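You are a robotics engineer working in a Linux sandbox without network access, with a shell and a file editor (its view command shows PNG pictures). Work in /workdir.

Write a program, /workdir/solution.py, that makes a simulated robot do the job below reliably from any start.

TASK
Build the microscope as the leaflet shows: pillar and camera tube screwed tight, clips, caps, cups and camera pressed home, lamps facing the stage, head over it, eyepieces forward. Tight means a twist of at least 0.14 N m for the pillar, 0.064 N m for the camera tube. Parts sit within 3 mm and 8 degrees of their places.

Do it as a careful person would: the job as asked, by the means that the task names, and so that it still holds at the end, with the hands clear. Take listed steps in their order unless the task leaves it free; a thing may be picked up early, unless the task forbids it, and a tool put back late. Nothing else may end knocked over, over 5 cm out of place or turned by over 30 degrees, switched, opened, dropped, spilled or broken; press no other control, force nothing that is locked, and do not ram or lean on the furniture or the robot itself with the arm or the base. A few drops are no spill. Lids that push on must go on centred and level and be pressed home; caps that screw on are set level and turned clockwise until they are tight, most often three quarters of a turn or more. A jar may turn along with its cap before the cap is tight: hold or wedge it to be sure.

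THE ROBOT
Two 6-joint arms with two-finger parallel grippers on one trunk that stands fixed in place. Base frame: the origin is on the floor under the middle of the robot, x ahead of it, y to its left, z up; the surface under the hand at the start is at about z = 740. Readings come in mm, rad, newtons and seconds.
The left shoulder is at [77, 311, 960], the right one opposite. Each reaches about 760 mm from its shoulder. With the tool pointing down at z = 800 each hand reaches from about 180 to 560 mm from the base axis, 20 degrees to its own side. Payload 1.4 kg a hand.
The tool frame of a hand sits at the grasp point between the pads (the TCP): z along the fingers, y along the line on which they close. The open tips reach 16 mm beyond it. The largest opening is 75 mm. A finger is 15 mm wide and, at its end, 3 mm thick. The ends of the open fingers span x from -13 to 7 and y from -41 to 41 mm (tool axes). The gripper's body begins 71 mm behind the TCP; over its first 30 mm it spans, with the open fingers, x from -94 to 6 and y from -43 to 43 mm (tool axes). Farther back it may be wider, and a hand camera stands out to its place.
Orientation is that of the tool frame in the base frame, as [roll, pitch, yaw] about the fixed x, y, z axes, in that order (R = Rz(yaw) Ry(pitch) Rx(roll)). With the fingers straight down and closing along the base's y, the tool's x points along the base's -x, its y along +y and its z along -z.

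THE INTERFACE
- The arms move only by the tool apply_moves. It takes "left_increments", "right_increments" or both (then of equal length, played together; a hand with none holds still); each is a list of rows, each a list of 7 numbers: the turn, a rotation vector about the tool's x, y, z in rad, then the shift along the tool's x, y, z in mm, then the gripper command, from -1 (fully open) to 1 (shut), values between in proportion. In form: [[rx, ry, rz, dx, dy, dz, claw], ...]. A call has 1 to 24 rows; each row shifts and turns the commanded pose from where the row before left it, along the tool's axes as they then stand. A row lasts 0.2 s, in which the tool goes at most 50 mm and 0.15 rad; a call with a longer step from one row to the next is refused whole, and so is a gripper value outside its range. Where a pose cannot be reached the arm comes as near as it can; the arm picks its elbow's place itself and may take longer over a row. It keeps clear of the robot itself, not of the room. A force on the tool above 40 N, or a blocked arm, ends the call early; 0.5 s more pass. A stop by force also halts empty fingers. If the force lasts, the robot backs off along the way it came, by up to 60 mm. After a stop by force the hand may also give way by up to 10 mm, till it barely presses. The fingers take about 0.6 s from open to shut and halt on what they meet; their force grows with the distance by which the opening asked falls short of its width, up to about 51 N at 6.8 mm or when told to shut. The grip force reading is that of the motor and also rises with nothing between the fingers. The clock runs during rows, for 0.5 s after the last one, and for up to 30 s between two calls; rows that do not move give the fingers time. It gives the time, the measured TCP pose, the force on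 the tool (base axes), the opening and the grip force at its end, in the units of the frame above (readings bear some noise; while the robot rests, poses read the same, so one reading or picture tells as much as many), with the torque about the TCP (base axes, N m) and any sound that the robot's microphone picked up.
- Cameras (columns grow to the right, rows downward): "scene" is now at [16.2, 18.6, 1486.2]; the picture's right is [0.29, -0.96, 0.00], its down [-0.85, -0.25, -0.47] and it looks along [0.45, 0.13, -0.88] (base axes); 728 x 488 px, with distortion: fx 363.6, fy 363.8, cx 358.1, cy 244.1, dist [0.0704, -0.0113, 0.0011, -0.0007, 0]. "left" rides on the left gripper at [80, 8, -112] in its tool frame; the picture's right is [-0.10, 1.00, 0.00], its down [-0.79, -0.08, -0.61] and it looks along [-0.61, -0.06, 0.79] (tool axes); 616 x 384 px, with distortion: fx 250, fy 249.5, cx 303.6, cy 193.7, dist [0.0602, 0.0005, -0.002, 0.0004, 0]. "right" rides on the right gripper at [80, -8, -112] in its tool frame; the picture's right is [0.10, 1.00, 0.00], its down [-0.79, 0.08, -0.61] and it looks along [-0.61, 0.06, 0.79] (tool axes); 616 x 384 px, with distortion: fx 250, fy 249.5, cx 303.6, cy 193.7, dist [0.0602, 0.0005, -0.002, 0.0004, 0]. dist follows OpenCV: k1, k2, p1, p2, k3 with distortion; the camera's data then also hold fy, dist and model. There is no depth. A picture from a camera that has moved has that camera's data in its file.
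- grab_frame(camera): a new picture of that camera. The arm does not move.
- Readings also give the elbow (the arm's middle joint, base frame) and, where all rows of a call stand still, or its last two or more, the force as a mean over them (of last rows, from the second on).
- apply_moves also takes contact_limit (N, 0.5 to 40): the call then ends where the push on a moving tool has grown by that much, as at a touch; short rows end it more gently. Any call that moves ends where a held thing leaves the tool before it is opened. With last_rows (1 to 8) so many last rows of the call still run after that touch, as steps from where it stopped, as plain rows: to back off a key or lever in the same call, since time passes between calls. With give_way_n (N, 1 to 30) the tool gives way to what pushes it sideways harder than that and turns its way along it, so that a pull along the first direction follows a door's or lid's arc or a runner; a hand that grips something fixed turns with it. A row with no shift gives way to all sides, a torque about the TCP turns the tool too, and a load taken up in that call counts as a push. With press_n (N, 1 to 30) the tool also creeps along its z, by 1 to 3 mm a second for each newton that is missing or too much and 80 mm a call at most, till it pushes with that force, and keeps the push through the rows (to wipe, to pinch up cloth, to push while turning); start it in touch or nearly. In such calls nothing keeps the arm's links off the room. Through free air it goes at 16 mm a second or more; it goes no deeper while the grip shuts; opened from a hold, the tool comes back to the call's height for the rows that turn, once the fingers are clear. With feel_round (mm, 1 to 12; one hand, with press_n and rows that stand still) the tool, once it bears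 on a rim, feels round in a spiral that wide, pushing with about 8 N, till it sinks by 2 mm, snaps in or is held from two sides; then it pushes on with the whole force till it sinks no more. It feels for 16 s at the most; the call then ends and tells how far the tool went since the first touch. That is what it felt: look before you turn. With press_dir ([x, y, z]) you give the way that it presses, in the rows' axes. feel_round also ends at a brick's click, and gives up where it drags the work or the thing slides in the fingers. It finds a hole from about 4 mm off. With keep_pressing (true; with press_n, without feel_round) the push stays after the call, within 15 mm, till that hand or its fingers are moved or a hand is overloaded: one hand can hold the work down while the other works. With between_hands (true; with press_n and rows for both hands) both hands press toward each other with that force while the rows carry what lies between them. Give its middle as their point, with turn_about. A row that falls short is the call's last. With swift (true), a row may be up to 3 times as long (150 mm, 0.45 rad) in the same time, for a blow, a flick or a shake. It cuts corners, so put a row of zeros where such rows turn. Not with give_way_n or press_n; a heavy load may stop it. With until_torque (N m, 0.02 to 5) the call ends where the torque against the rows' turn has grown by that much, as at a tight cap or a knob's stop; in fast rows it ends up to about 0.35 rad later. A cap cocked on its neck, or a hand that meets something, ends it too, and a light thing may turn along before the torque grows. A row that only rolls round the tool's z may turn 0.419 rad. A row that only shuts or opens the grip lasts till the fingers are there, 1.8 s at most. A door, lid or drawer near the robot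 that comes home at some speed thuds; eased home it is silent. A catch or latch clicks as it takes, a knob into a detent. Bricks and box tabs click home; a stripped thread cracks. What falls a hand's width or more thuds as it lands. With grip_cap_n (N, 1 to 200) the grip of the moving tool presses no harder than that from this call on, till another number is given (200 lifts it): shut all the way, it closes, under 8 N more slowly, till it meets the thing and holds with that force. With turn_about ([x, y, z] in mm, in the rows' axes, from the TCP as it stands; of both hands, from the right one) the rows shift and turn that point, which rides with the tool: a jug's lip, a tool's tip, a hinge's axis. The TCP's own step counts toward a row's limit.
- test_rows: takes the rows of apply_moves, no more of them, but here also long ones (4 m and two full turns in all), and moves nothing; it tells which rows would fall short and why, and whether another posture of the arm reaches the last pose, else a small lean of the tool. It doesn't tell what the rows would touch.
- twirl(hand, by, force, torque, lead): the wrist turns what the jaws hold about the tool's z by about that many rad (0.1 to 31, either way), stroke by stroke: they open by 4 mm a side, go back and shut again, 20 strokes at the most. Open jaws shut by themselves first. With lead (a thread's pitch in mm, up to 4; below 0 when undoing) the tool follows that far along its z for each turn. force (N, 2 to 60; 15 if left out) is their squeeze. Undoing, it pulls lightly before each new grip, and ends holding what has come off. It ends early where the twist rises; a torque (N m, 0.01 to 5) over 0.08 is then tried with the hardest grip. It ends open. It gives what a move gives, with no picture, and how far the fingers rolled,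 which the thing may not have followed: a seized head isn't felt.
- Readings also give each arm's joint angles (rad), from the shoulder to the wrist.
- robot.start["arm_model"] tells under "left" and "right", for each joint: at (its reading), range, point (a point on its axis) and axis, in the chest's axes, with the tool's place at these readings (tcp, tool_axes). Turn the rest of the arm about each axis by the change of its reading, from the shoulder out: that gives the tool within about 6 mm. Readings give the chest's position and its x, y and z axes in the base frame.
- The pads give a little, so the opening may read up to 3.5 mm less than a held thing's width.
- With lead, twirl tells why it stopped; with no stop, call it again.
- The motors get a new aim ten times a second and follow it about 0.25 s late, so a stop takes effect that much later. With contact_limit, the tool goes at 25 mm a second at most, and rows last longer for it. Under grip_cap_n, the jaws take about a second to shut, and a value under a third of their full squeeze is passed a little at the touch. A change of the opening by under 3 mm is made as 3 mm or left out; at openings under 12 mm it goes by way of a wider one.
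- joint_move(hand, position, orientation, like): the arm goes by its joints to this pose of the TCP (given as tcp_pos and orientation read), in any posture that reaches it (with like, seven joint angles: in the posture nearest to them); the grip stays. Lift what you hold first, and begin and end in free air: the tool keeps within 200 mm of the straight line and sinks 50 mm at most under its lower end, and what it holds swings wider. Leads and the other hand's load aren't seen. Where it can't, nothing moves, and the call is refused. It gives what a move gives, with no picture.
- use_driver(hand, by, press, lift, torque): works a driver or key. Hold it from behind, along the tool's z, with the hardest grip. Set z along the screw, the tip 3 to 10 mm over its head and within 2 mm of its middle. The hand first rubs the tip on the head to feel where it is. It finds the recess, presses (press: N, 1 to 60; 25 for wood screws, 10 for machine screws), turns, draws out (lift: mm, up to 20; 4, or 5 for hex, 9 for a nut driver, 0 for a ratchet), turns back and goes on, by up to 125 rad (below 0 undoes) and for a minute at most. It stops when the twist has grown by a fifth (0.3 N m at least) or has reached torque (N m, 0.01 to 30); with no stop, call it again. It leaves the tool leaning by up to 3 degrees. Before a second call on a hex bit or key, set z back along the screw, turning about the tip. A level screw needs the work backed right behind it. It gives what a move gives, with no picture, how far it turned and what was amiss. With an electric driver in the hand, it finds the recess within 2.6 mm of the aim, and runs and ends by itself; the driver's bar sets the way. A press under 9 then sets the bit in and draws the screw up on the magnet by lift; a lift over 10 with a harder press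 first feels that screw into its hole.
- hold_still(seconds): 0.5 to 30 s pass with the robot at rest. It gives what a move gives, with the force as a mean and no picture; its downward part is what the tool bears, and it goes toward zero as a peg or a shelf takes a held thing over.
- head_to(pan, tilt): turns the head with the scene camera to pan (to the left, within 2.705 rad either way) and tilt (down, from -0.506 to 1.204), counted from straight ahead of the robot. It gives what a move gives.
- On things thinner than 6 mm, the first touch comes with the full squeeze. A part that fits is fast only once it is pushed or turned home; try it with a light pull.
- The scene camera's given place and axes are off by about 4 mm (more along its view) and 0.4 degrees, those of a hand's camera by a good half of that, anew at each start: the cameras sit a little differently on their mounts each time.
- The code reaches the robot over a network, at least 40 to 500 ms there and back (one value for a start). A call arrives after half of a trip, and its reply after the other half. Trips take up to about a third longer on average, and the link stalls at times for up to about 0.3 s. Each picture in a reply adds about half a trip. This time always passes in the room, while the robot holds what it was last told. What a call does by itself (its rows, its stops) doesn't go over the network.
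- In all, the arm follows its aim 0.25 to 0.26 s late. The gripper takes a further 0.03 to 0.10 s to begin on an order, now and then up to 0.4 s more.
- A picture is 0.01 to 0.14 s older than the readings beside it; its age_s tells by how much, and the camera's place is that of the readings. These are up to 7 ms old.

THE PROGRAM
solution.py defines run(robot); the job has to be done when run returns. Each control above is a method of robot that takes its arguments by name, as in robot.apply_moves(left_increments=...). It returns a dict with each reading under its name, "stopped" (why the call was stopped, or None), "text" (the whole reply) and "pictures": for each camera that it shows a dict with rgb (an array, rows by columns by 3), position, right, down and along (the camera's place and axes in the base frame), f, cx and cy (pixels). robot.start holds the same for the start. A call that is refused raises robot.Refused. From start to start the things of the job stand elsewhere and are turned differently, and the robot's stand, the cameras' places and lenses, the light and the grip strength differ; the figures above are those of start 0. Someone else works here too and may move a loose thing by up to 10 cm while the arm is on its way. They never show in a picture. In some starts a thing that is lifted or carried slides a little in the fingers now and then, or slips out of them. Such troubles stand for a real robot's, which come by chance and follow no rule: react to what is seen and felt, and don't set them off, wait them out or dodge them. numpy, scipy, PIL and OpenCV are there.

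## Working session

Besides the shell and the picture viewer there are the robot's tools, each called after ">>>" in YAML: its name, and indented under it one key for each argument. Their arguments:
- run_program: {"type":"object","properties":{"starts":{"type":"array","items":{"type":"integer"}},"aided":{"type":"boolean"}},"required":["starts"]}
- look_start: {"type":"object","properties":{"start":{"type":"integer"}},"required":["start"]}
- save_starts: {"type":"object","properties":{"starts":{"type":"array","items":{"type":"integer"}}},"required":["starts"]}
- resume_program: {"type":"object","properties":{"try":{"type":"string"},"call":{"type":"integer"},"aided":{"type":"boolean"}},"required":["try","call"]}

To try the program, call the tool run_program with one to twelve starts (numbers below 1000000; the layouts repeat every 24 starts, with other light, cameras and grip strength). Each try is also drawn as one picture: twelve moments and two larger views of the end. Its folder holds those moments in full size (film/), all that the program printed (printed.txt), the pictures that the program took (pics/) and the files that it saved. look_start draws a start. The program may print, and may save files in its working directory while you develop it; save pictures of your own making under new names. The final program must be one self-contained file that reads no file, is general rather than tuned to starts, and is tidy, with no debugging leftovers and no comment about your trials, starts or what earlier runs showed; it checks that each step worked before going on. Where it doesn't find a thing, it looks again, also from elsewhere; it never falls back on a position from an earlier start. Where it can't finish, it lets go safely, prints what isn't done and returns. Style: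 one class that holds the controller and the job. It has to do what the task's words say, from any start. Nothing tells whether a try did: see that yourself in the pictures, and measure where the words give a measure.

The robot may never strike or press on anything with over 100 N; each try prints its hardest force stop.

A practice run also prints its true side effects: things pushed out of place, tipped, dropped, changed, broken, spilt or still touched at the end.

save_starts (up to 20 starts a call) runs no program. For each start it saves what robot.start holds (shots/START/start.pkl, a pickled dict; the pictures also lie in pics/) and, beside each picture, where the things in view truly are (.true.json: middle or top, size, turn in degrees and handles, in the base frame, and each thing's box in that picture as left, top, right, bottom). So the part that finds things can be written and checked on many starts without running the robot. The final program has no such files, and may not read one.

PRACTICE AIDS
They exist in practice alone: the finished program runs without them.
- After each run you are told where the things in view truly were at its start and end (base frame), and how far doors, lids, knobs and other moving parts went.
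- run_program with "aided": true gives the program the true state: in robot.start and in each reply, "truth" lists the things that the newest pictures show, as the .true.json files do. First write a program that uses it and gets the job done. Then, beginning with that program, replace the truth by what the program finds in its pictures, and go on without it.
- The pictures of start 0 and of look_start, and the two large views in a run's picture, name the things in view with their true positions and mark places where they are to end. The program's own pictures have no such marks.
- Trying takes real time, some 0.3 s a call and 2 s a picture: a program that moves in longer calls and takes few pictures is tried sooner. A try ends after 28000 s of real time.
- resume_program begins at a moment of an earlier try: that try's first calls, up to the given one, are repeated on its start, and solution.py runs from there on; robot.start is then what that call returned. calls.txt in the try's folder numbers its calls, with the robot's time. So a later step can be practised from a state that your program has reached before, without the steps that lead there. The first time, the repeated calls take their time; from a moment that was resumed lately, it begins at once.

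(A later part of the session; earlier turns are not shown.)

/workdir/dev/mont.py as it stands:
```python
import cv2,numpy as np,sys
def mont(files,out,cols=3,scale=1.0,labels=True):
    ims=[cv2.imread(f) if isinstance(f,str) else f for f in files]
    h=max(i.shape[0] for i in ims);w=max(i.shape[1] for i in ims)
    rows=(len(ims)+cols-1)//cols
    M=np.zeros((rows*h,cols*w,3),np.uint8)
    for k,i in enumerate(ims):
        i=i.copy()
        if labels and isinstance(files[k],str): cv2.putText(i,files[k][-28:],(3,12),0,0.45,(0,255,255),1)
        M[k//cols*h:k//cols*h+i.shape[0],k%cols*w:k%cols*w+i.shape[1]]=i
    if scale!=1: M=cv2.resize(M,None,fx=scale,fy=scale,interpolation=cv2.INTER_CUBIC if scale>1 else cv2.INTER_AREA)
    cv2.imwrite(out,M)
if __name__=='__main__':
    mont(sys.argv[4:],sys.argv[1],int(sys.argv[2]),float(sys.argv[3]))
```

```bash
mkdir -p /workdir/src; cd /workdir; cat > src/a_geometry.py <<'E'
import math

import cv2
import numpy as np
from scipy.spatial import ConvexHull
from scipy.spatial.transform import Rotation

X, Y, Z = np.eye(3)
DEG = math.pi / 180


# ---------------------------------------------------------------- rigid motions (mm, rad)

def unit(v):
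    v = np.asarray(v, float)
    return v / np.maximum(np.linalg.norm(v, axis=-1, keepdims=True), 1e-12)


def cross(a, b):
    a, b = np.asarray(a), np.asarray(b)
    return a[..., [1, 2, 0]] * b[..., [2, 0, 1]] - a[..., [2, 0, 1]] * b[..., [1, 2, 0]]


def rot(vector):
    return cv2.Rodrigues(np.array(vector, float))[0]


def rotvec(matrix):
    r = matrix[:3, :3]
    v = np.array([r[2, 1] - r[1, 2], r[0, 2] - r[2, 0], r[1, 0] - r[0, 1]]) / 2
    sine, cosine = math.sqrt(v @ v), (r[0, 0] + r[1, 1] + r[2, 2] - 1) / 2
    if cosine < -0.99:
        return Rotation.from_matrix(r).as_rotvec()
    return v * (math.atan2(sine, cosine) / sine) if sine > 1e-12 else v


def frame(place=(0, 0, 0), axes=None):
    pose = np.eye(4)
    pose[:3, 3] = place
    if axes is not None:
        pose[:3, :3] = axes
    return pose


def inverse(pose):
    return frame(-pose[:3, :3].T @ pose[:3, 3], pose[:3, :3].T)


def apply(pose, points):
    return np.asarray(points, float) @ pose[:3, :3].T + pose[:3, 3]


def shifted(pose, by):
    return frame(pose[:3, 3] + by, pose[:3, :3])


def turned(pose, vector, about):
    r = rot(vector)
    return frame(about + r @ (pose[:3, 3] - about), r @ pose[:3, :3])


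def nudged(pose, step):
    """The pose shifted by step[:3] and turned in place by step[3:], both in the outer frame's axes."""
    return frame(pose[:3, 3] + step[:3], rot(step[3:]) @ pose[:3, :3])


def difference(pose, other):
    """The step that nudges other onto pose."""
    return np.concatenate([pose[:3, 3] - other[:3, 3], rotvec(pose[:3, :3] @ other[:3, :3].T)])


def lever(arm):
    """Maps a step at one point to the same motion at a point that lies by arm from it."""
    m = np.eye(6)
    m[:3, 3:] = [[0, arm[2], -arm[1]], [-arm[2], 0, arm[0]], [arm[1], -arm[0], 0]]
    return m


def swing(a, b):
    """The shortest turn from direction a to direction b, as a rotation vector."""
    axis = cross(unit(a), unit(b))
    return unit(axis) * math.atan2(np.linalg.norm(axis), unit(a) @ unit(b))


def angle(a, b):
    return math.acos(min(1.0, max(-1.0, unit(a) @ unit(b))))


def square(axes):
    u, _, v = np.linalg.svd(axes)
    return u @ v


def wrap(a):
    return (a + math.pi) % (2 * math.pi) - math.pi


E
cat > src/b_shapes.py <<'E'
# ---------------------------------------------------------------- shapes made of turned and flat-sided pieces

MAT, WHITE, BLACK, METAL, BLUE, TRAY, CREAM, HAND, NOTHING = range(9)
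COLOURS = np.array([[100, 148, 122], [210, 212, 206], [48, 49, 50], [160, 165, 162], [45, 92, 175],
                    [88, 90, 100], [215, 220, 180], [52, 55, 54], [130, 140, 135]], float)


def lathe(profile, at=(0, 0, 0), axis=Z):
    """A turned piece: (radius, height, material up to the next point) round its section."""
    return "lathe", np.array(profile, float), np.array(at, float), unit(axis)


def rod(start, end, radius, material):
    length = np.linalg.norm(np.subtract(end, start))
    section = [(0, 0), (radius, 0), (radius, length), (0, length)]
    return lathe([(r, z, material) for r, z in section], start, np.subtract(end, start))


def solid(corners, material, rounding=0.0):
    return "solid", np.array(corners, float), material, rounding


def block(low, high, material, rounding=0.0, pose=None):
    corners = [(x, y, z) for x in (low[0] + rounding, high[0] - rounding) for y in (low[1] + rounding, high[1] - rounding)
               for z in (low[2] + rounding, high[2] - rounding)]
    return solid(corners if pose is None else apply(pose, corners), material, rounding)


class Shape:
    """Gives a thing's outlines as seen from any point, and what rays meet on it."""

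    def __init__(self, *pieces, bores=(), spacing=2.5):
        self.bores = bores
        cones, self.solids, rims, flanks, ridges, cloud = [], [], [], [], [], []
        for piece in pieces:
            if piece[0] == "lathe":
                self._add_lathe(*piece[1:], spacing, cones, rims, flanks, cloud)
            else:
                self._add_solid(*piece[1:], spacing, ridges, cloud)
        self.cones = np.array(cones).reshape(-1, 11)
        self.rims = np.concatenate(rims) if rims else np.zeros((0, 6))
        self.flanks = np.concatenate(flanks) if flanks else np.zeros((0, 8))
        self.ridges = np.concatenate(ridges) if ridges else np.zeros((0, 13))
        self.cloud = np.concatenate(cloud)
        self.low, self.high = self.cloud.min(0), self.cloud.max(0)
        self.middle = (self.low + self.high) / 2
        self.radius = np.linalg.norm(self.cloud - self.middle, axis=1).max() + 1

    @staticmethod
    def _add_lathe(profile, at, axis, spacing, cones, rims, flanks, cloud):
        u = unit(cross(axis, X if abs(axis[0]) < 0.9 else Y))
        v = cross(axis, u)

        def ring(radius, height, step):
            a = np.linspace(0, 2 * math.pi, int(np.clip(2 * math.pi * radius / step, 12, 72)), endpoint=False)[:, None]
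            return at + height * axis + radius * (np.cos(a) * u + np.sin(a) * v), np.cos(a) * v - np.sin(a) * u

        for radius, height, _ in profile:
            if radius > 0:
                rims.append(np.hstack(ring(radius, height, spacing)))
        for (r0, z0, material), (r1, z1, _) in zip(profile, profile[1:]):
            cones.append([*at, *axis, r0, z0, r1, z1, material])
            for f in np.linspace(0, 1, int(math.hypot(r1 - r0, z1 - z0) / 6) + 2):
                cloud.append(ring(r0 + f * (r1 - r0), z0 + f * (z1 - z0), 6)[0])
            if abs(z1 - z0) > 1.4:
                count = max(1, int(abs(z1 - z0) / spacing))
                f = (np.arange(count)[:, None] + 0.5) / count
                flanks.append(np.hstack([at + (z0 + f * (z1 - z0)) * axis, np.tile(axis, (count, 1)),
                                         r0 + f * (r1 - r0), np.full((count, 1), (r1 - r0) / (z1 - z0))]))

    def _add_solid(self, corners, material, rounding, spacing, ridges, cloud):
        hull = ConvexHull(corners)
        planes = np.unique(hull.equations.round(5), axis=0)
        planes[:, 3] -= 0.7 * rounding
        self.solids.append((planes, material))
        found = []
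        for i, near in enumerate(hull.neighbors):
            for j in near[near > i]:
                n0, n1 = hull.equations[i, :3], hull.equations[j, :3]
                if n0 @ n1 < 0.9999:
                    found.append((tuple(np.intersect1d(hull.simplices[i], hull.simplices[j])), n0, n1))
        for ends, n0, n1 in sorted(found, key=lambda edge: edge[0]):
            a, b = corners[list(ends)]
            count = int(np.clip(np.linalg.norm(b - a) / spacing, 1, 48))
            points = a + (np.arange(count)[:, None] + 0.5) / count * (b - a)
            ridges.append(np.hstack([points, np.tile([*unit(b - a), *n0, *n1, rounding], (count, 1))]))
            cloud.append(np.vstack([a, points[::2], b]) + rounding * unit(n0 + n1))

    def outline(self, eye):
        """Points on the edges that an eye may see, their directions, and which of them exist for this eye."""
        middle, axis, radius, slope = self.flanks[:, :3], self.flanks[:, 3:6], self.flanks[:, 6:7], self.flanks[:, 7:8]
        up = ((eye - middle) * axis).sum(1, keepdims=True)
        out = eye - middle - up * axis
        cosine = (radius + slope * up) / np.maximum(np.linalg.norm(out, axis=1, keepdims=True), 1e-6)
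        sine = np.sqrt(np.maximum(1 - cosine ** 2, 0))
        sides = [cosine * unit(out) + way * sine * cross(axis, unit(out)) for way in (1, -1)]
        point, along, n0, n1 = (self.ridges[:, i:i + 3] for i in (0, 3, 6, 9))
        normal = unit(cross(along, point - eye))
        normal *= np.sign((normal * (n0 + n1)).sum(1, keepdims=True))
        grazed = (((eye - point) * n0).sum(1) > 0) != (((eye - point) * n1).sum(1) > 0)
        normal[~grazed] = unit(n0 + n1)[~grazed]
        points = [self.rims[:, :3], *(middle + radius * side for side in sides), point + self.ridges[:, 12:] * normal]
        directions = [self.rims[:, 3:], *(unit(axis + slope * side) for side in sides), along]
        exists = [np.ones(len(self.rims), bool), sine[:, 0] > 0, sine[:, 0] > 0, grazed | (self.ridges[:, 12] == 0)]
        return np.concatenate(points), np.concatenate(directions), np.concatenate(exists)

    def cast(self, eye, rays):
        """How far each unit ray from the eye goes to this shape, and the material it meets."""
        depth, material = np.full(len(rays), np.inf), np.full(len(rays), NOTHING)
        gap = self.middle - eye
        ahead = rays @ gap
        near = np.flatnonzero((gap @ gap - ahead ** 2 < self.radius ** 2) & (ahead > -self.radius))
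        if not len(near):
            return depth, material
        rays, hits, kinds = rays[near], [], []
        with np.errstate(all="ignore"):
            if len(self.cones):
                start, axis = eye - self.cones[:, :3], self.cones[:, 3:6]
                r0, z0, r1, z1, kind = self.cones[:, 6:].T
                height, climb = (start * axis).sum(1), rays @ axis.T
                a, b, c = 1 - climb ** 2, rays @ start.T - height * climb, (start ** 2).sum(1) - height ** 2
                flat = np.abs(z1 - z0) < 1e-2
                t = (z0[flat] - height[flat]) / climb[:, flat]
                off = (a[:, flat] * t + 2 * b[:, flat]) * t + c[flat]
                hits.append(np.where((t > 0) & ((off - r0[flat] ** 2) * (off - r1[flat] ** 2) <= 0), t, np.inf))
                kinds.append(kind[flat])
                r0, z0, r1, z1, height, climb = r0[~flat], z0[~flat], r1[~flat], z1[~flat], height[~flat], climb[:, ~flat]
                slope = (r1 - r0) / (z1 - z0)
                wide, widen = r0 + slope * (height - z0), slope * climb
                a, b, c = a[:, ~flat] - widen ** 2, b[:, ~flat] - wide * widen, c[~flat] - wide ** 2
                root = np.sqrt(b * b - a * c)
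                for t in ((-b - root) / a, (-b + root) / a):
                    z = height + t * climb
                    hits.append(np.where((t > 0) & ((z - z0) * (z - z1) <= 0), t, np.inf))
                    kinds.append(kind[~flat])
            for planes, kind in self.solids:
                closing = rays @ planes[:, :3].T
                t = -(planes[:, :3] @ eye + planes[:, 3]) / closing
                enter = np.where(closing < 0, t, -np.inf).max(1)
                met = (enter > 0) & (enter < np.where(closing >= 0, t, np.inf).min(1))
                for x, y, radius in self.bores:
                    met &= np.hypot(eye[0] + enter * rays[:, 0] - x, eye[1] + enter * rays[:, 1] - y) > radius
                hits.append(np.where(met, enter, np.inf)[:, None])
                kinds.append([kind])
        hits = np.hstack(hits)
        first = hits.argmin(1)
        depth[near] = hits[np.arange(len(near)), first]
        material[near] = np.concatenate(kinds)[first]
        return depth, material


E
cat > src/d_picture.py <<'E'
# ---------------------------------------------------------------- pictures and the edges in them

TABLE = 740.0
PLAIN_RAYS = {}


class Picture:
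    """One picture with its lens, and the camera's pose as the robot reads it."""

    def __init__(self, data):
        self.rgb = np.asarray(data["rgb"])
        self.height, self.width = self.rgb.shape[:2]
        self.lens = np.array([[data["f"], 0, data["cx"]], [0, data["fy"], data["cy"]], [0, 0, 1.0]])
        self.distortion = np.array(data["dist"], float)
        self.read = frame(data["position"], square(np.column_stack([data["right"], data["down"], data["along"]])))
        self.smooth = cv2.GaussianBlur(self.rgb.astype(np.float32), (0, 0), 0.7)

    def project(self, points):
        """Pixels of points given in the camera's frame."""
        depth = np.maximum(points[..., 2], 1e-3)
        x, y = np.clip(points[..., 0] / depth, -2.2, 2.2), np.clip(points[..., 1] / depth, -2.2, 2.2)
        k1, k2, p1, p2, _ = self.distortion
        r2 = x * x + y * y
        scale = 1 + (k1 + k2 * np.minimum(r2, 3.5)) * np.minimum(r2, 3.5)
        return np.stack([self.lens[0, 0] * (x * scale + 2 * p1 * x * y + p2 * (r2 + 2 * x * x)) + self.lens[0, 2],
                         self.lens[1, 1] * (y * scale + p1 * (r2 + 2 * y * y) + 2 * p2 * x * y) + self.lens[1, 2]], -1)

    def rays(self, pixels):
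        """Unit rays through pixels, in the camera's frame."""
        flat = cv2.undistortPointsIter(np.asarray(pixels, float).reshape(-1, 1, 2), self.lens, self.distortion,
                                       None, None, (cv2.TERM_CRITERIA_COUNT, 12, 0)).reshape(-1, 2)
        return unit(np.column_stack([flat, np.ones(len(flat))]))

    def contains(self, pixels, margin=0):
        return ((pixels[..., 0] >= margin) & (pixels[..., 0] <= self.width - 1 - margin)
                & (pixels[..., 1] >= margin) & (pixels[..., 1] <= self.height - 1 - margin))

    def sample(self, pixels, image=None):
        pixels = np.asarray(pixels, np.float32)
        return cv2.remap(self.smooth if image is None else image, pixels[..., 0], pixels[..., 1], cv2.INTER_LINEAR,
                         borderMode=cv2.BORDER_REPLICATE)


def cast(scene, camera, rays):
    """Depth, material and owner (index into the scene, -1 for the table) along rays of a camera."""
    rays = rays @ camera[:3, :3].T
    depth = np.where(rays[:, 2] < -1e-3, (TABLE - 6 - camera[2, 3]) / np.minimum(rays[:, 2], -1e-3), 1e5)
    material, owner = np.where(depth < 1500, MAT, NOTHING), np.full(len(rays), -1)
    for index, (shape, pose) in enumerate(scene):
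        far, kind = shape.cast((camera[:3, 3] - pose[:3, 3]) @ pose[:3, :3], rays @ pose[:3, :3])
        nearer = far < depth
        depth[nearer], material[nearer], owner[nearer] = far[nearer], kind[nearer], index
    return depth, material, owner


class Edges:
    """The visible edges of one thing of a scene, and the picture's contrast across each of them."""

    STEP = 0.5

    def __init__(self, picture, camera, scene, index, reach, most=420):
        shape, pose = scene[index]
        self.picture, self.reach = picture, reach
        seen = inverse(camera) @ pose
        points, directions, exists = shape.outline(inverse(seen)[:3, 3])
        inside = apply(seen, points)
        pixels = picture.project(inside)
        tangents = picture.project(inside + 0.2 * directions @ seen[:3, :3].T) - pixels
        sight = np.linalg.norm(tangents, axis=1) * inside[:, 2] / (0.2 * picture.lens[0, 0])
        ids = np.flatnonzero(exists & (inside[:, 2] > 20) & picture.contains(pixels, 3) & (sight > 0.25))
        ids = ids[np.linspace(0, len(ids) - 1, min(len(ids), 3 * most)).astype(int)]
        self.count = 0
        if not len(ids):
            return
        far = np.linalg.norm(inside[ids], axis=1)
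        ids = ids[cast(scene, camera, inside[ids] / far[:, None])[0] > far - 1.2]
        if not len(ids):
            return
        normals = unit(tangents[ids])[:, ::-1] * [1, -1]
        far = np.linalg.norm(inside[ids], axis=1)
        beside = np.concatenate([pixels[ids] + way * normals for way in (-1.6, -0.3, 0.3, 1.6)])
        depth, material, owner = (v.reshape(4, -1) for v in cast(scene, camera, picture.rays(beside)))
        sharp = (material[1] != material[2]) | (np.abs(depth[1] - depth[2]) > 6)
        sharp |= (material[0] != material[3]) & (ids >= len(points) - len(shape.ridges))
        thin = (material[0] == material[3]) & (material[1] != material[2])
        before, after = np.where(thin, material[1], material[0]), np.where(thin, material[2], material[3])
        contrast = COLOURS[after] - COLOURS[before]
        hidden = ((owner != index) & (owner >= 0) & (depth < far - 2)).any(0)
        keep = sharp & ~hidden & (owner == index).any(0) & (np.linalg.norm(contrast, axis=1) > 45)
        keep = np.flatnonzero(keep)
        keep = keep[np.linspace(0, len(keep) - 1, min(len(keep), most)).astype(int)]
        self.ids, self.count = ids[keep], len(keep)
        if not self.count:
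            return
        self.points, self.pixels, self.normals = points[self.ids], pixels[self.ids], normals[keep]
        self.shiny = ((before == METAL) | (after == METAL))[keep] & ((before != BLACK) & (after != BLACK))[keep]
        self.weight = np.where(self.shiny, 0.5, 1.0)
        self._measure(contrast[keep], before[keep], after[keep])

    def _measure(self, contrast, before, after):
        self.offsets = np.arange(-self.reach, self.reach + 0.01, self.STEP)
        steps = np.arange(-self.reach - 1, self.reach + 1.01, self.STEP)
        line = self.pixels[:, None] + steps[None, :, None] * self.normals[:, None]
        sideways = self.normals[:, None, ::-1] * [0.8, -0.8]
        colours = (self.picture.sample(line + sideways) + self.picture.sample(line - sideways)) / 2
        change = colours[:, 4:] - colours[:, :-4]
        level = (colours[:, 4:] + colours[:, :-4]).mean(2) / 2
        response = np.einsum("nsc,nc->ns", change, unit(contrast))
        grey = change.sum(2) / math.sqrt(3)
        green = (change @ [-0.75, 0.65, 0.1]) * ((after == MAT).astype(float) - (before == MAT))[:, None]
        on_mat = ((after == MAT) | (before == MAT))[:, None]
        shiny = np.where(on_mat, np.maximum(2.0 * green + 0.45 * np.abs(grey), 0), 0.8 * np.abs(grey))
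        response = np.where(self.shiny[:, None], shiny, response) * self.picture.contains(line[:, 2:-2])
        self.response = np.maximum(response, 0) / (0.25 * level + 25)
        self.strength = np.clip((self.response - 0.1) / 0.45, 0, 1)
        left, middle, right = self.response[:, :-2], self.response[:, 1:-1], self.response[:, 2:]
        peak = (middle > left) & (middle >= right)
        self.peaks = self.offsets[1:-1] + self.STEP * np.clip((right - left) / np.maximum(
            2 * (2 * middle - left - right), 1e-9), -0.5, 0.5)
        self.belief = peak * self.strength[:, 1:-1] * (0.6 + 0.4 * np.minimum(middle / 2, 1))

    def score(self, moves):
        """How well the edges fit when each is moved along its normal; one row of moves per guess."""
        columns = np.rint((moves + self.reach) / self.STEP).astype(int)
        found = self.strength[np.arange(self.count), np.clip(columns, 0, len(self.offsets) - 1)]
        return (found * (np.abs(moves) <= self.reach)) @ self.weight / self.weight.sum()

    def match(self, moves, spread):
        """For each edge, where the picture has it and how sure that is, given that it is expected at moves."""
        likely = self.belief * np.exp(-0.5 * ((self.peaks - moves[:, None]) / spread) ** 2)
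        total = likely.sum(1)
        return (likely * self.peaks).sum(1) / np.maximum(total, 1e-9), self.weight * total / (total + 0.15)

    def motion(self, camera, pose):
        """Where the edges lie along their normals for these poses, and how that changes with a step of the thing."""
        world = apply(pose, self.points)
        inside = (world - camera[:3, 3]) @ camera[:3, :3]
        pixels = self.picture.project(inside)
        slopes = np.stack([((self.picture.project(inside + 0.05 * axis) - pixels) * self.normals).sum(1) / 0.05
                           for axis in (X, Y, Z)], 1) @ camera[:3, :3].T
        return ((pixels - self.pixels) * self.normals).sum(1), np.hstack([slopes, cross(world - pose[:3, 3], slopes)])


E
cat > dev/lib.py <<'E'
import glob,pickle,json,sys,time
_src=''.join(open(f).read() for f in sorted(glob.glob('/workdir/src/[a-z]_*.py')))
open('/workdir/tmp/_all.py','w').write(_src)
exec(compile(_src,'/workdir/tmp/_all.py','exec'))
np.set_printoptions(precision=2,suppress=True,linewidth=200)
from mont import mont
def overlay(pic,camera,scene,idx=None,zoom=3,box=None,flip=True,size=None,alledges=False):
    pts=[]
    for i in (range(len(scene)) if idx is None else idx):
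        if alledges:
            sh,po=scene[i]; seen=inverse(camera)@po; p,_,ex=sh.outline(inverse(seen)[:3,3]); p=apply(seen,p[ex]); p=p[p[:,2]>15]
            if len(p):
                far=np.linalg.norm(p,axis=1); p=p[cast(scene,camera,p/far[:,None])[0]>far-1.2]; pts+=[(u,(0,255,255)) for u in pic.project(p)]
            continue
        e=Edges(pic,camera,scene,i,3)
        if e.count:
            t,w=e.match(np.zeros(e.count),0.9)
            pts+=[(u,(0,255,0) if k>0.5*w0 else (0,0,255)) for u,k,w0 in zip(e.pixels,w,e.weight)]
    if box=='auto':
        P=np.array([u for u,_ in pts]) if pts else np.array([[0,0],[615,383.]]); c=(P.min(0)+P.max(0))/2; r=(P.max(0)-P.min(0)).max()/2+12
        box=(c[0]-r,c[1]-r,c[0]+r,c[1]+r); zoom=(size or 400)/(2*r)
    if box is None: box=(0,0,pic.width,pic.height)
    W,H=int(round((box[2]-box[0])*zoom)),int(round((box[3]-box[1])*zoom))
    M=np.array([[-zoom,0,zoom*box[2]],[0,-zoom,zoom*box[3]]],float) if flip else np.array([[zoom,0,-zoom*box[0]],[0,zoom,-zoom*box[1]]],float)
    im=cv2.warpAffine(pic.rgb[...,::-1],M,(W,H),flags=cv2.INTER_CUBIC); im=(255*(im/255.)**0.75).astype(np.uint8)
    for u,c in pts:
        v=M[:,:2]@u+M[:,2]; cv2.circle(im,(int(v[0]*16),int(v[1]*16)),18,c,-1,cv2.LINE_AA,4)
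    return im
def truth_pose(t,shape):
    R=rot([0,0,t['yaw']*DEG]); return frame(np.array(t['centre'])-R@shape.middle,R)
def alltruth(s):
    seen={}
    for c in ['scene','left','right']:
        for t in json.load(open(f'/workdir/shots/{s}/pics/000_{c}.true.json'))['things']: seen[(t['name'],tuple(t['centre']))]=t
    return list(seen.values())
def fitcam(pic,camera,scene,idx,sig=(10,10,10,.05,.05,.05),reach=24,search=True,rng=np.random.default_rng(0)):
    "camera pose from fixed things; returns camera, info, score"
    prior=camera; P=np.diag(1/np.array(sig,float)**2); H=P;sc=0
    for rch,sp in ([(reach,None)] if search else [])+[(10,(4,3,2)),(5,(2,1.4,1)),(3,(1,.8,.7))]:
        E=[(Edges(pic,camera,scene,i,rch),scene[i][1]) for i in idx]; E=[(e,p) for e,p in E if e.count>3]
        if not E: return camera,P,0
        if sp is None:
            J=np.vstack([-e.motion(camera,p)[1]@lever(p[:3,3]-camera[:3,3]) for e,p in E]); ns=np.cumsum([0]+[e.count for e,_ in E])
            mu=np.zeros(6);L=np.diag(sig)
            for it in range(7):
                D=mu+rng.standard_normal((1500,6))@L.T; mv=D@J.T
                s=sum(e.score(mv[:,a:b])*e.count for (e,_),a,b in zip(E,ns,ns[1:]))/ns[-1]-0.004*np.einsum('ni,ij,nj->n',D,P,D)
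                top=D[np.argsort(-s)[:25]]; mu=top[:5].mean(0); L=np.linalg.cholesky(np.cov(top.T)+np.diag(sig)**2*1e-4)
            camera=nudged(camera,mu); continue
        for s_ in sp:
            H=P.copy();g=P@difference(prior,camera);sc=0;n=0
            for e,p in E:
                m,J=e.motion(camera,p); J=-J@lever(p[:3,3]-camera[:3,3]); t,w=e.match(m,s_); sc+=w.sum();n+=e.weight.sum(); w=w/(s_*1.5)**2
                H+=J.T@(J*w[:,None]); g+=J.T@(w*(t-m))
            camera=nudged(camera,np.linalg.solve(H,g))
    return camera,H,sc/n
E
cat > dev/models.py <<'E'
from lib import *
W,B,M=WHITE,BLACK,METAL
def base(p):
    h=p['h']
    def hole(x,y,R,r): return lathe([(R,h,B),(r,h-2,B),(r,h-10,B),(0,h-10,B)],(x,y,0))
    hs=[(s*p['cx'],p['cy'],p['cR'],2.2) for s in(1,-1)]+[(s*p['lx'],p['ly'],p['lR'],4.2) for s in (1,-1)]
    return Shape(block((-p['w'],-p['d'],0),(p['w'],p['d'],h),W,p['ro']),
      lathe([(p['sR'],h,B),(p['sR'],h-p['s1'],B),(p['sr'],h-p['s1'],W),(p['sr'],h-p['s2'],W),(p['sw'],h-p['s2'],CREAM),(0,h-p['s2'],CREAM)],(0,p['sy'],0)),
      *[hole(*a) for a in hs],
      lathe([(p['bR'],h,W),(p['bR'],h+p['bh'],W),(p['st'],h+p['bh'],M),(p['st'],41,M),(0,41,M)],(0,p['by'],0)),
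      bores=[(x,y,R) for x,y,R,_ in hs]+[(0,p['sy'],p['sR'])])
PB=dict(h=26,w=85,d=110,ro=4,cx=22.3,cy=7.5,cR=4.8,lx=65,ly=19.5,lR=6.6,sy=-32.3,sR=30.3,sr=20.3,sw=13.8,s1=2,s2=4,by=74,bR=18.3,bh=5,st=4.4)
E
cat > dev/t1.py <<'E'
from models import *
sh=base(PB); ims=[];out=[]
for run in ('006_start2','006_start0'):
  L=pickle.load(open(f'runs/{run}/log.pkl','rb')); t=[t for t in alltruth(int(run[-1])) if 'base' in t['name']][0]
  po=frame([*t['centre'][:2],740],rot([0,0,t['yaw']*DEG]))
  for i,e in enumerate(L):
    if e['tag']!='base': continue
    pic=Picture(e['pic']); t0=time.time(); C,H,sc=fitcam(pic,pic.read,[(sh,po)],[0],reach=40)
    d=difference(C,pic.read); print(run,i,e['cam'],d[:3],d[3:]/DEG,round(sc,2),round(time.time()-t0,2))
    out.append((run,i,C,sc))
    if run[-1]=='2' and i%3==0: ims.append(overlay(pic,C,[(sh,po)],zoom=1))
pickle.dump(out,open('tmp/basecams.pkl','wb'))
mont(ims[:9],'tmp/a.png',3)
E
PYTHONPATH=dev python3 dev/t1.py
```

```text
Traceback (most recent call last):
  File "/workdir/dev/t1.py", line 1, in <module>
    from models import *
  File "/workdir/dev/models.py", line 1, in <module>
    from lib import *
  File "/workdir/dev/lib.py", line 4, in <module>
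    exec(compile(_src,'/workdir/tmp/_all.py','exec'))
    ~~~~^^^^^^^^^^^^^^^^^^^^^^^^^^^^^^^^^^^^^^^^^^^^^
  File "/workdir/tmp/_all.py", line 3, in <module>
    import cv2
ModuleNotFoundError: No module named 'cv2'
```

View /workdir/tmp/a.png

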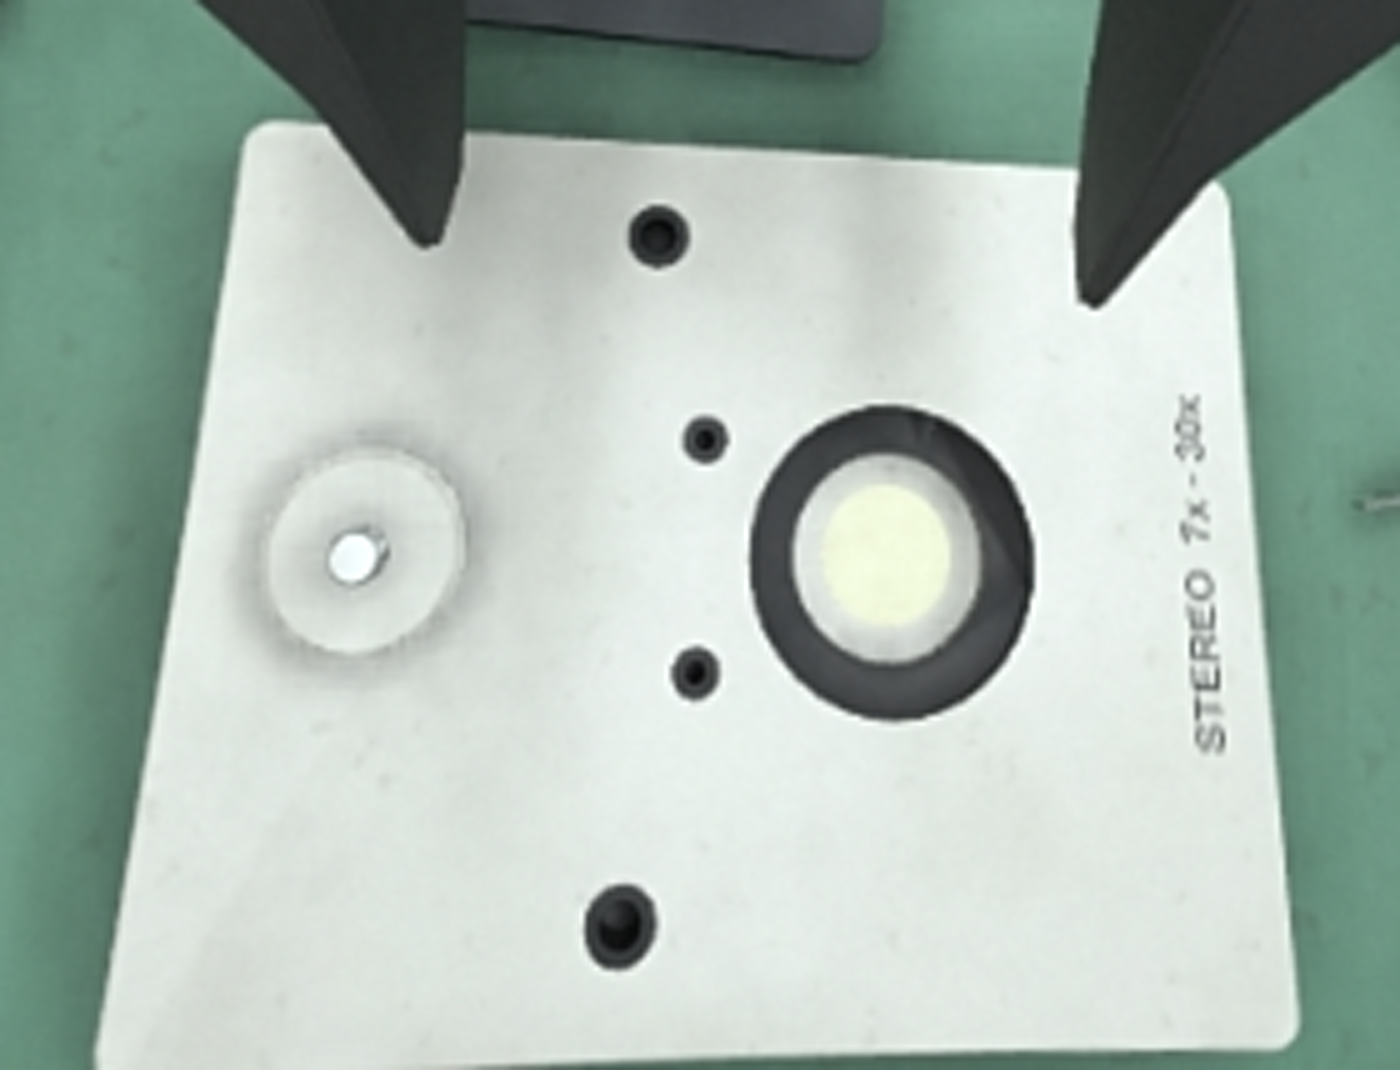

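```bash
cd /workdir; python3 dev/t1.py
```

```text
006_start2 23 left [-11.12 -11.4    2.12] [-3.43 -1.97 -1.44] 0.73 0.06
006_start2 24 left [-16.39   0.52   1.25] [-4.85 -2.94 -1.15] 0.73 0.05
006_start2 25 left [-11.38  -6.59  -0.8 ] [-4.01 -3.82 -0.49] 0.53 0.04
006_start2 26 left [-20.4    8.41  14.29] [-5.73 -4.93 -1.23] 0.68 0.05
006_start2 27 left [-12.48  -6.56  -0.54] [-3.14 -2.93 -0.1 ] 0.67 0.06
006_start2 28 left [-13.77   2.42   2.61] [-5.38 -1.79 -0.86] 0.68 0.05
006_start2 29 left [-16.81  -7.02  15.23] [-5.57  0.22 -0.62] 0.73 0.05
006_start2 30 left [-11.08  -7.68   2.59] [-2.97 -4.65 -0.48] 0.64 0.05
006_start2 31 left [-17.18 -11.32   3.66] [-2.5  -5.16 -0.19] 0.57 0.05
006_start2 32 left [-13.33  -2.74  14.1 ] [-3.77 -6.54 -0.09] 0.51 0.04
006_start2 33 left [-21.62  -4.62  10.13] [-4.81 -5.42 -0.57] 0.64 0.03
006_start2 34 left [-17.27  -0.02  -1.99] [-5.74 -4.01 -0.34] 0.56 0.03
006_start2 35 left [-17.06   3.8   11.96] [-5.79 -2.4  -0.73] 0.74 0.05
006_start2 36 left [-9.77 -6.35  5.3 ] [-2.99 -3.45 -1.55] 0.65 0.05
006_start2 67 right [ 2.08 -6.63  3.75] [-2.81  1.49  0.22] 0.78 0.05
006_start2 68 right [-4.82 -0.69  6.52] [-2.96  0.82 -0.77] 0.69 0.04
006_start2 69 right [-2.15 -4.14  1.51] [-2.75 -0.62 -0.3 ] 0.69 0.05
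006_start2 70 right [-0.19 -2.33  3.79] [-2.36  1.45  0.27] 0.73 0.05
006_start2 71 right [ -0.34 -11.49   1.58] [-1.26  1.7   0.77] 0.74 0.04
006_start2 72 right [-12.93  -3.73   3.21] [-0.58 -0.93  0.64] 0.78 0.06
006_start2 73 right [ 0.76 -8.32  3.53] [-1.43  1.61  0.27] 0.74 0.05
006_start2 74 right [-6.41 -7.26  1.76] [-0.7   0.84 -0.21] 0.6 0.05
006_start2 75 right [ -5.39 -11.8    2.58] [-0.07  0.65  1.17] 0.76 0.05
006_start2 76 right [-0.77 -6.5   8.09] [-2.35  2.36 -0.14] 0.77 0.05
006_start2 77 right [  1.69 -10.22  -0.14] [-2.12  1.54  0.39] 0.76 0.05
006_start2 78 right [-7.89 -5.8   5.92] [-1.35  0.28 -0.05] 0.67 0.06
006_start2 79 right [-1.64 -3.99  6.51] [-2.3   1.25  0.18] 0.81 0.05
006_start2 80 right [ 2.2  -9.07  3.78] [-1.62  1.51  0.54] 0.75 0.05
006_start0 29 left [-8.45 -1.81  1.2 ] [-0.45 -2.37 -1.53] 0.72 0.05
006_start0 30 left [-5.36  3.3   1.94] [-0.08 -0.77 -2.27] 0.7 0.05
006_start0 31 left [-3.86 -0.56 -0.55] [ 0.18 -1.91 -1.51] 0.67 0.05
006_start0 32 left [-6.17 -1.14  3.81] [-0.48 -2.31 -1.85] 0.61 0.05
006_start0 33 left [-5.1   9.19  7.83] [-0.03  1.22 -2.19] 0.74 0.05
006_start0 34 left [-11.97   2.08   2.01] [-0.25 -1.97 -2.37] 0.73 0.06
006_start0 35 left [ 0.65 -0.26  3.78] [ 1.36 -0.37 -2.05] 0.73 0.06
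006_start0 36 left [-7.14  6.49  3.89] [-0.72 -0.32 -2.69] 0.78 0.04
006_start0 37 left [ -1.22 -11.45  11.9 ] [ 1.79 -1.49 -1.77] 0.61 0.05
006_start0 38 left [-0.51 -4.32  5.19] [ 1.25 -0.96 -1.19] 0.63 0.05
006_start0 39 left [-18.41  -0.77   5.26] [-0.51 -4.02 -1.81] 0.69 0.06
006_start0 40 left [0.6  1.65 3.74] [ 1.74 -0.3  -2.09] 0.71 0.05
006_start0 41 left [-10.38   7.63   3.97] [-0.88  0.07 -3.01] 0.68 0.05
006_start0 42 left [-1.71 -8.29  5.34] [ 1.06 -2.43 -1.37] 0.61 0.04
006_start0 66 right [-8.97 15.33  0.87] [ 1.04 -2.95 -0.03] 0.75 0.04
006_start0 67 right [-16.37  20.03   5.07] [ 0.15 -5.02 -0.09] 0.64 0.05
006_start0 68 right [-3.65  9.13 -0.8 ] [ 2.03 -2.63  0.73] 0.71 0.04
006_start0 69 right [-6.85  9.78 -4.04] [ 2.27 -2.98  1.02] 0.76 0.05
006_start0 70 right [-9.42 16.66  6.81] [ 1.01 -3.05 -0.47] 0.71 0.05
006_start0 71 right [-22.94  11.29   7.01] [ 1.45 -5.98  0.49] 0.59 0.05
006_start0 72 right [-6.32 13.22  0.92] [ 1.33 -2.57  0.38] 0.74 0.05
006_start0 73 right [-8.4  14.07 -2.7 ] [ 1.23 -3.52  0.42] 0.76 0.03
006_start0 74 right [-15.34  11.92  -6.51] [ 2.24 -4.28  0.91] 0.61 0.05
006_start0 75 right [-8.37 12.36 -6.3 ] [ 1.52 -3.03  0.26] 0.76 0.06
006_start0 76 right [-8.08 14.42  5.03] [ 1.39 -2.34 -0.13] 0.72 0.06
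006_start0 77 right [-6.62 13.02  1.62] [ 1.43 -2.7   0.7 ] 0.74 0.05
006_start0 78 right [-7.09  5.94 -0.14] [ 2.89 -2.75  1.14] 0.72 0.05
```

View /workdir/tmp/a.png

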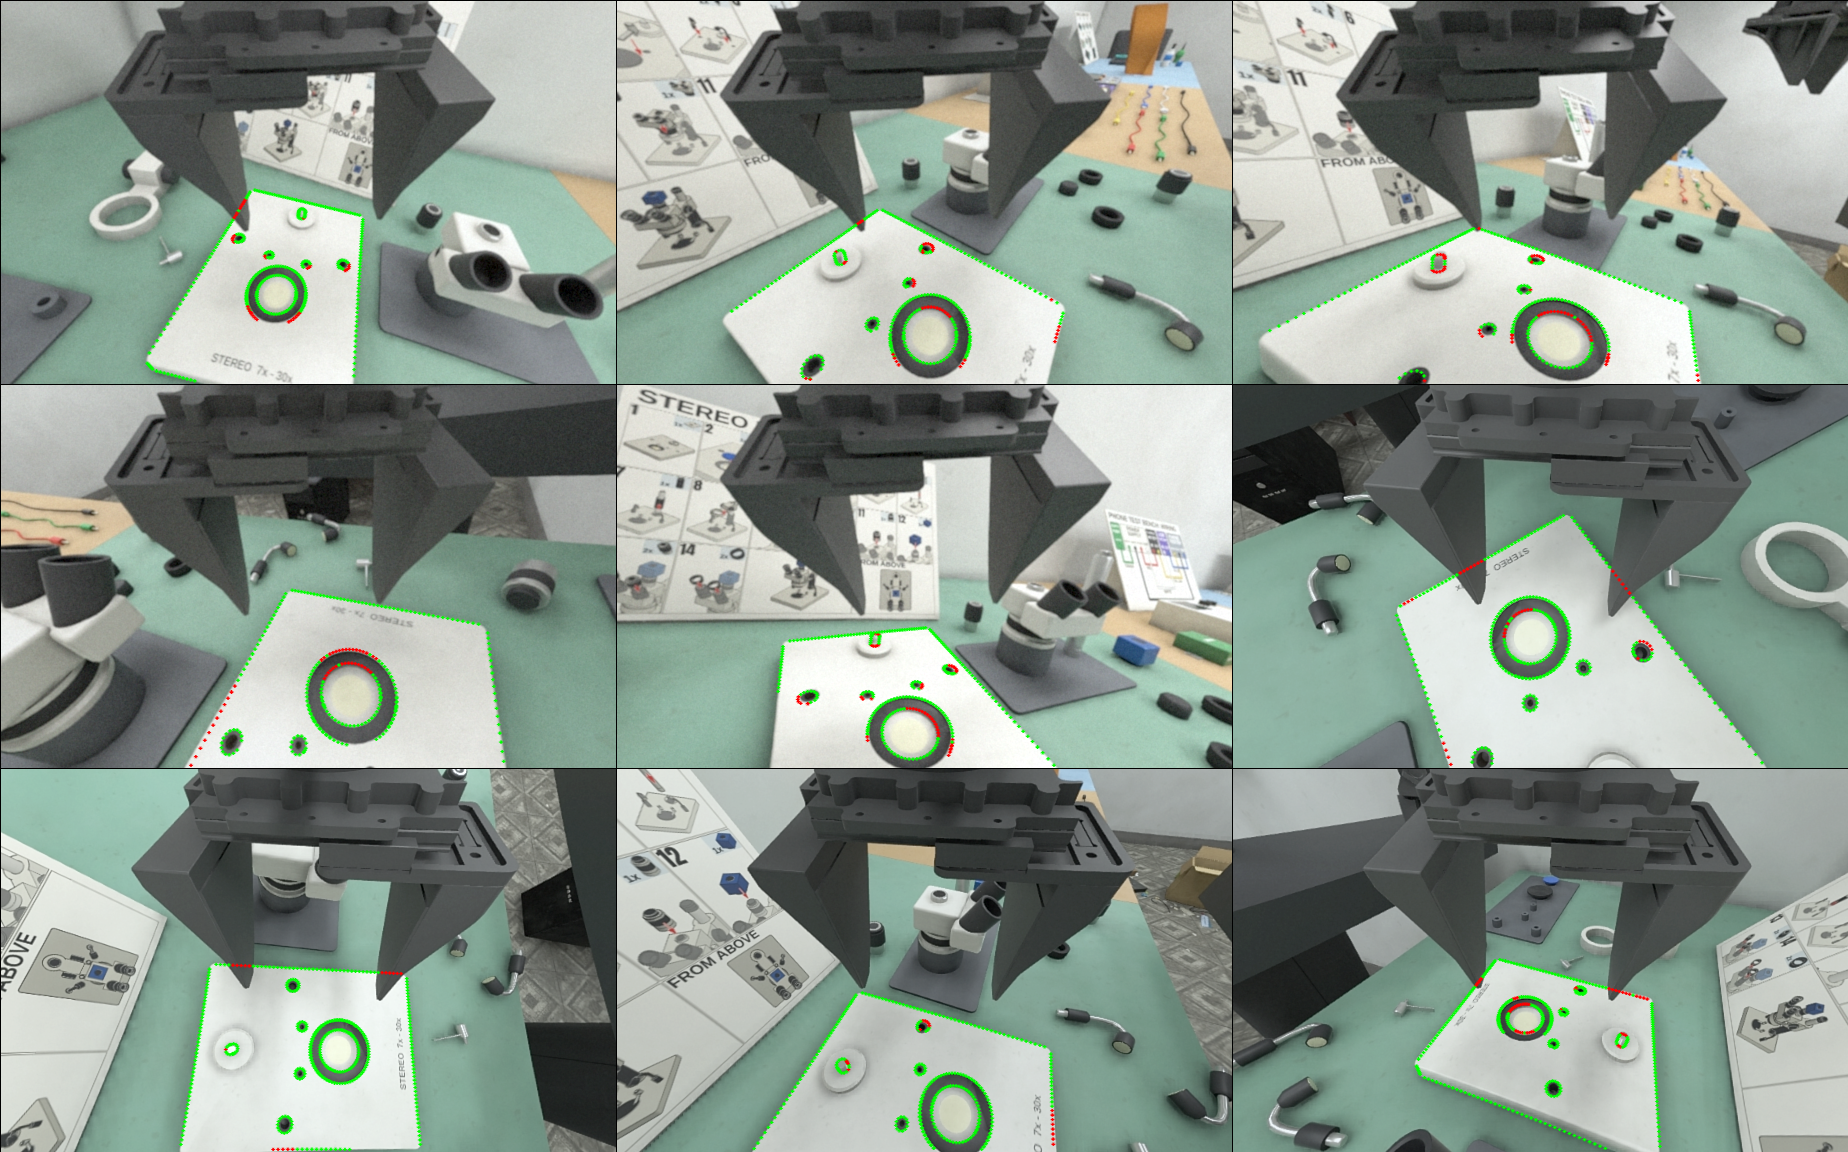

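```bash
cd /workdir; cat > dev/ba.py <<'E'
from lib import *
def bundle(build,P,free,views,iters=(2.5,2,1.5,1.2,1,.8,.8),psig=5,verbose=True,bloom=True):
    """views: dicts pic,cam,pose,[others],[prior (cam, 6x6 info)]; each camera is free. returns P"""
    P=dict(P);P0=dict(P);b=0
    for sp in iters:
        sh=build(P); var=[]
        for k in free:
            for h in (0.01,-0.01):
                s2=build({**P,k:P[k]+h})
                if all(len(getattr(s2,a))==len(getattr(sh,a)) for a in('rims','flanks','ridges')): break
            else: print('count mismatch',k); s2=sh
            var.append((s2,h))
        n=len(free)+1; S=np.eye(n)/psig**2; G=np.r_[[(P0[k]-P[k])/psig**2 for k in free],0]; keep=[];tot=0;cnt=0;res=[]
        if not bloom: S[-1,-1]=1e9
        for v in views:
            scene=[(sh,v['pose'])]+v.get('others',[]); C=v['cam']
            e=Edges(v['pic'],C,scene,0,int(3+2*sp))
            if e.count<8: keep.append(None);continue
            m,J=e.motion(C,v['pose']); J=-J@lever(v['pose'][:3,3]-C[:3,3]); t,w=e.match(m,sp); tot+=w.sum();cnt+=e.weight.sum(); v['score']=w.sum()/e.weight.sum()
            res.append((w*t*t).sum())
            seen=inverse(C)@v['pose']; eye=inverse(seen)[:3,3]
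            A=[((v['pic'].project(apply(seen,s2.outline(eye)[0][e.ids]))-e.pixels)*e.normals).sum(1)/h for s2,h in var]
            lum=lambda o:v['pic'].sample((e.pixels+o*e.normals)[None])[0].mean(1)
            l0,l1=lum(-2),lum(2); A=np.column_stack(A+[(l0-l1)/(l0+l1)]); A=np.clip(A,-8,8); t=t-b*A[:,-1]
            Cp,Pi=v.get('prior',(C,np.eye(6)*1e-6))
            H=Pi+J.T@(J*w[:,None]); g=Pi@difference(Cp,C)+J.T@(w*t); B=J.T@(A*w[:,None]); Hi=np.linalg.inv(H)
            S+=A.T@(A*w[:,None])-B.T@Hi@B; G+=A.T@(w*t)-B.T@Hi@g; keep.append((Hi,g,B)); v['H']=H
        d=np.linalg.solve(S,G); b+=d[-1]
        for k,x in zip(free,d): P[k]+=x
        for v,k in zip(views,keep):
            if k: v['cam']=nudged(v['cam'],k[0]@(k[1]-k[2]@d))
    sd=np.sqrt(np.diag(np.linalg.inv(S)))*0.5
    if verbose: print(' '.join(f"{k}={P[k]:.2f}({s:.2f})" for k,s in zip(free,sd)),'bloom %.2f score %.2f rms %.2f'%(b,tot/cnt,np.sqrt(sum(res)/tot)))
    return P
E
cat > dev/t2.py <<'E'
from models import *
from ba import bundle
V=[];LL={r:pickle.load(open(f'runs/{r}/log.pkl','rb')) for r in ('006_start2','006_start0')}
for run,i,C,sc in pickle.load(open('tmp/basecams.pkl','rb')):
    t=[t for t in alltruth(int(run[-1])) if 'base' in t['name']][0]
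    po=frame([*t['centre'][:2],740],rot([0,0,t['yaw']*DEG]))
    V.append(dict(pic=Picture(LL[run][i]['pic']),cam=C,pose=po,run=run,i=i))
P=bundle(base,PB,[k for k in PB if k not in('d',)],V)
P=bundle(base,P,[k for k in PB if k not in('d',)],V)
pickle.dump([(v['run'],v['i'],v['cam'],v['H']) for v in V],open('tmp/basecams2.pkl','wb'))
print([round(v['score'],2) for v in V])
mont([overlay(V[i]['pic'],V[i]['cam'],[(base(P),V[i]['pose'])],box=(130,0,480,215),zoom=2.6,alledges=True) for i in (14,15,18,25)],'tmp/a.png',2)
E
python3 dev/t2.py
```

```text
count mismatch bh
h=21.80(0.06) w=84.89(0.02) ro=0.32(0.07) cx=22.12(0.02) cy=10.01(0.03) cR=4.43(0.02) lx=64.27(0.03) ly=22.08(0.03) lR=6.35(0.02) sy=-30.07(0.02) sR=30.27(0.02) sr=20.07(0.01) sw=13.80(2.50) s1=4.23(0.02) s2=4.23(0.02) by=75.42(0.05) bR=23.54(0.17) bh=7.68(0.10) st=4.58(0.03) bloom 0.60 score 0.82 rms 0.47
h=21.80(0.06) w=84.90(0.02) ro=0.30(0.07) cx=22.12(0.02) cy=10.04(0.03) cR=4.43(0.02) lx=64.28(0.03) ly=22.11(0.03) lR=6.35(0.02) sy=-30.05(0.02) sR=30.27(0.02) sr=20.07(0.01) sw=13.80(2.50) s1=4.25(0.02) s2=4.26(0.02) by=75.66(0.05) bR=28.27(0.12) bh=5.94(0.10) st=4.42(0.03) bloom 0.59 score 0.82 rms 0.48
[np.float64(0.83), np.float64(0.81), np.float64(0.82), np.float64(0.79), np.float64(0.82), np.float64(0.76), np.float64(0.82), np.float64(0.8), np.float64(0.82), np.float64(0.81), np.float64(0.85), np.float64(0.84), np.float64(0.82), np.float64(0.81), np.float64(0.83), np.float64(0.82), np.float64(0.83), np.float64(0.79), np.float64(0.84), np.float64(0.83), np.float64(0.83), np.float64(0.81), np.float64(0.86), np.float64(0.84), np.float64(0.84), np.float64(0.83), np.float64(0.84), np.float64(0.82), np.float64(0.83), np.float64(0.78), np.float64(0.83), np.float64(0.8), np.float64(0.83), np.float64(0.84), np.float64(0.83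), np.float64(0.83), np.float64(0.82), np.float64(0.81), np.float64(0.81), np.float64(0.81), np.float64(0.81), np.float64(0.83), np.float64(0.82), np.float64(0.85), np.float64(0.8), np.float64(0.83), np.float64(0.83), np.float64(0.84), np.float64(0.81), np.float64(0.81), np.float64(0.81), np.float64(0.84), np.float64(0.82), np.float64(0.82), np.float64(0.83)]
```

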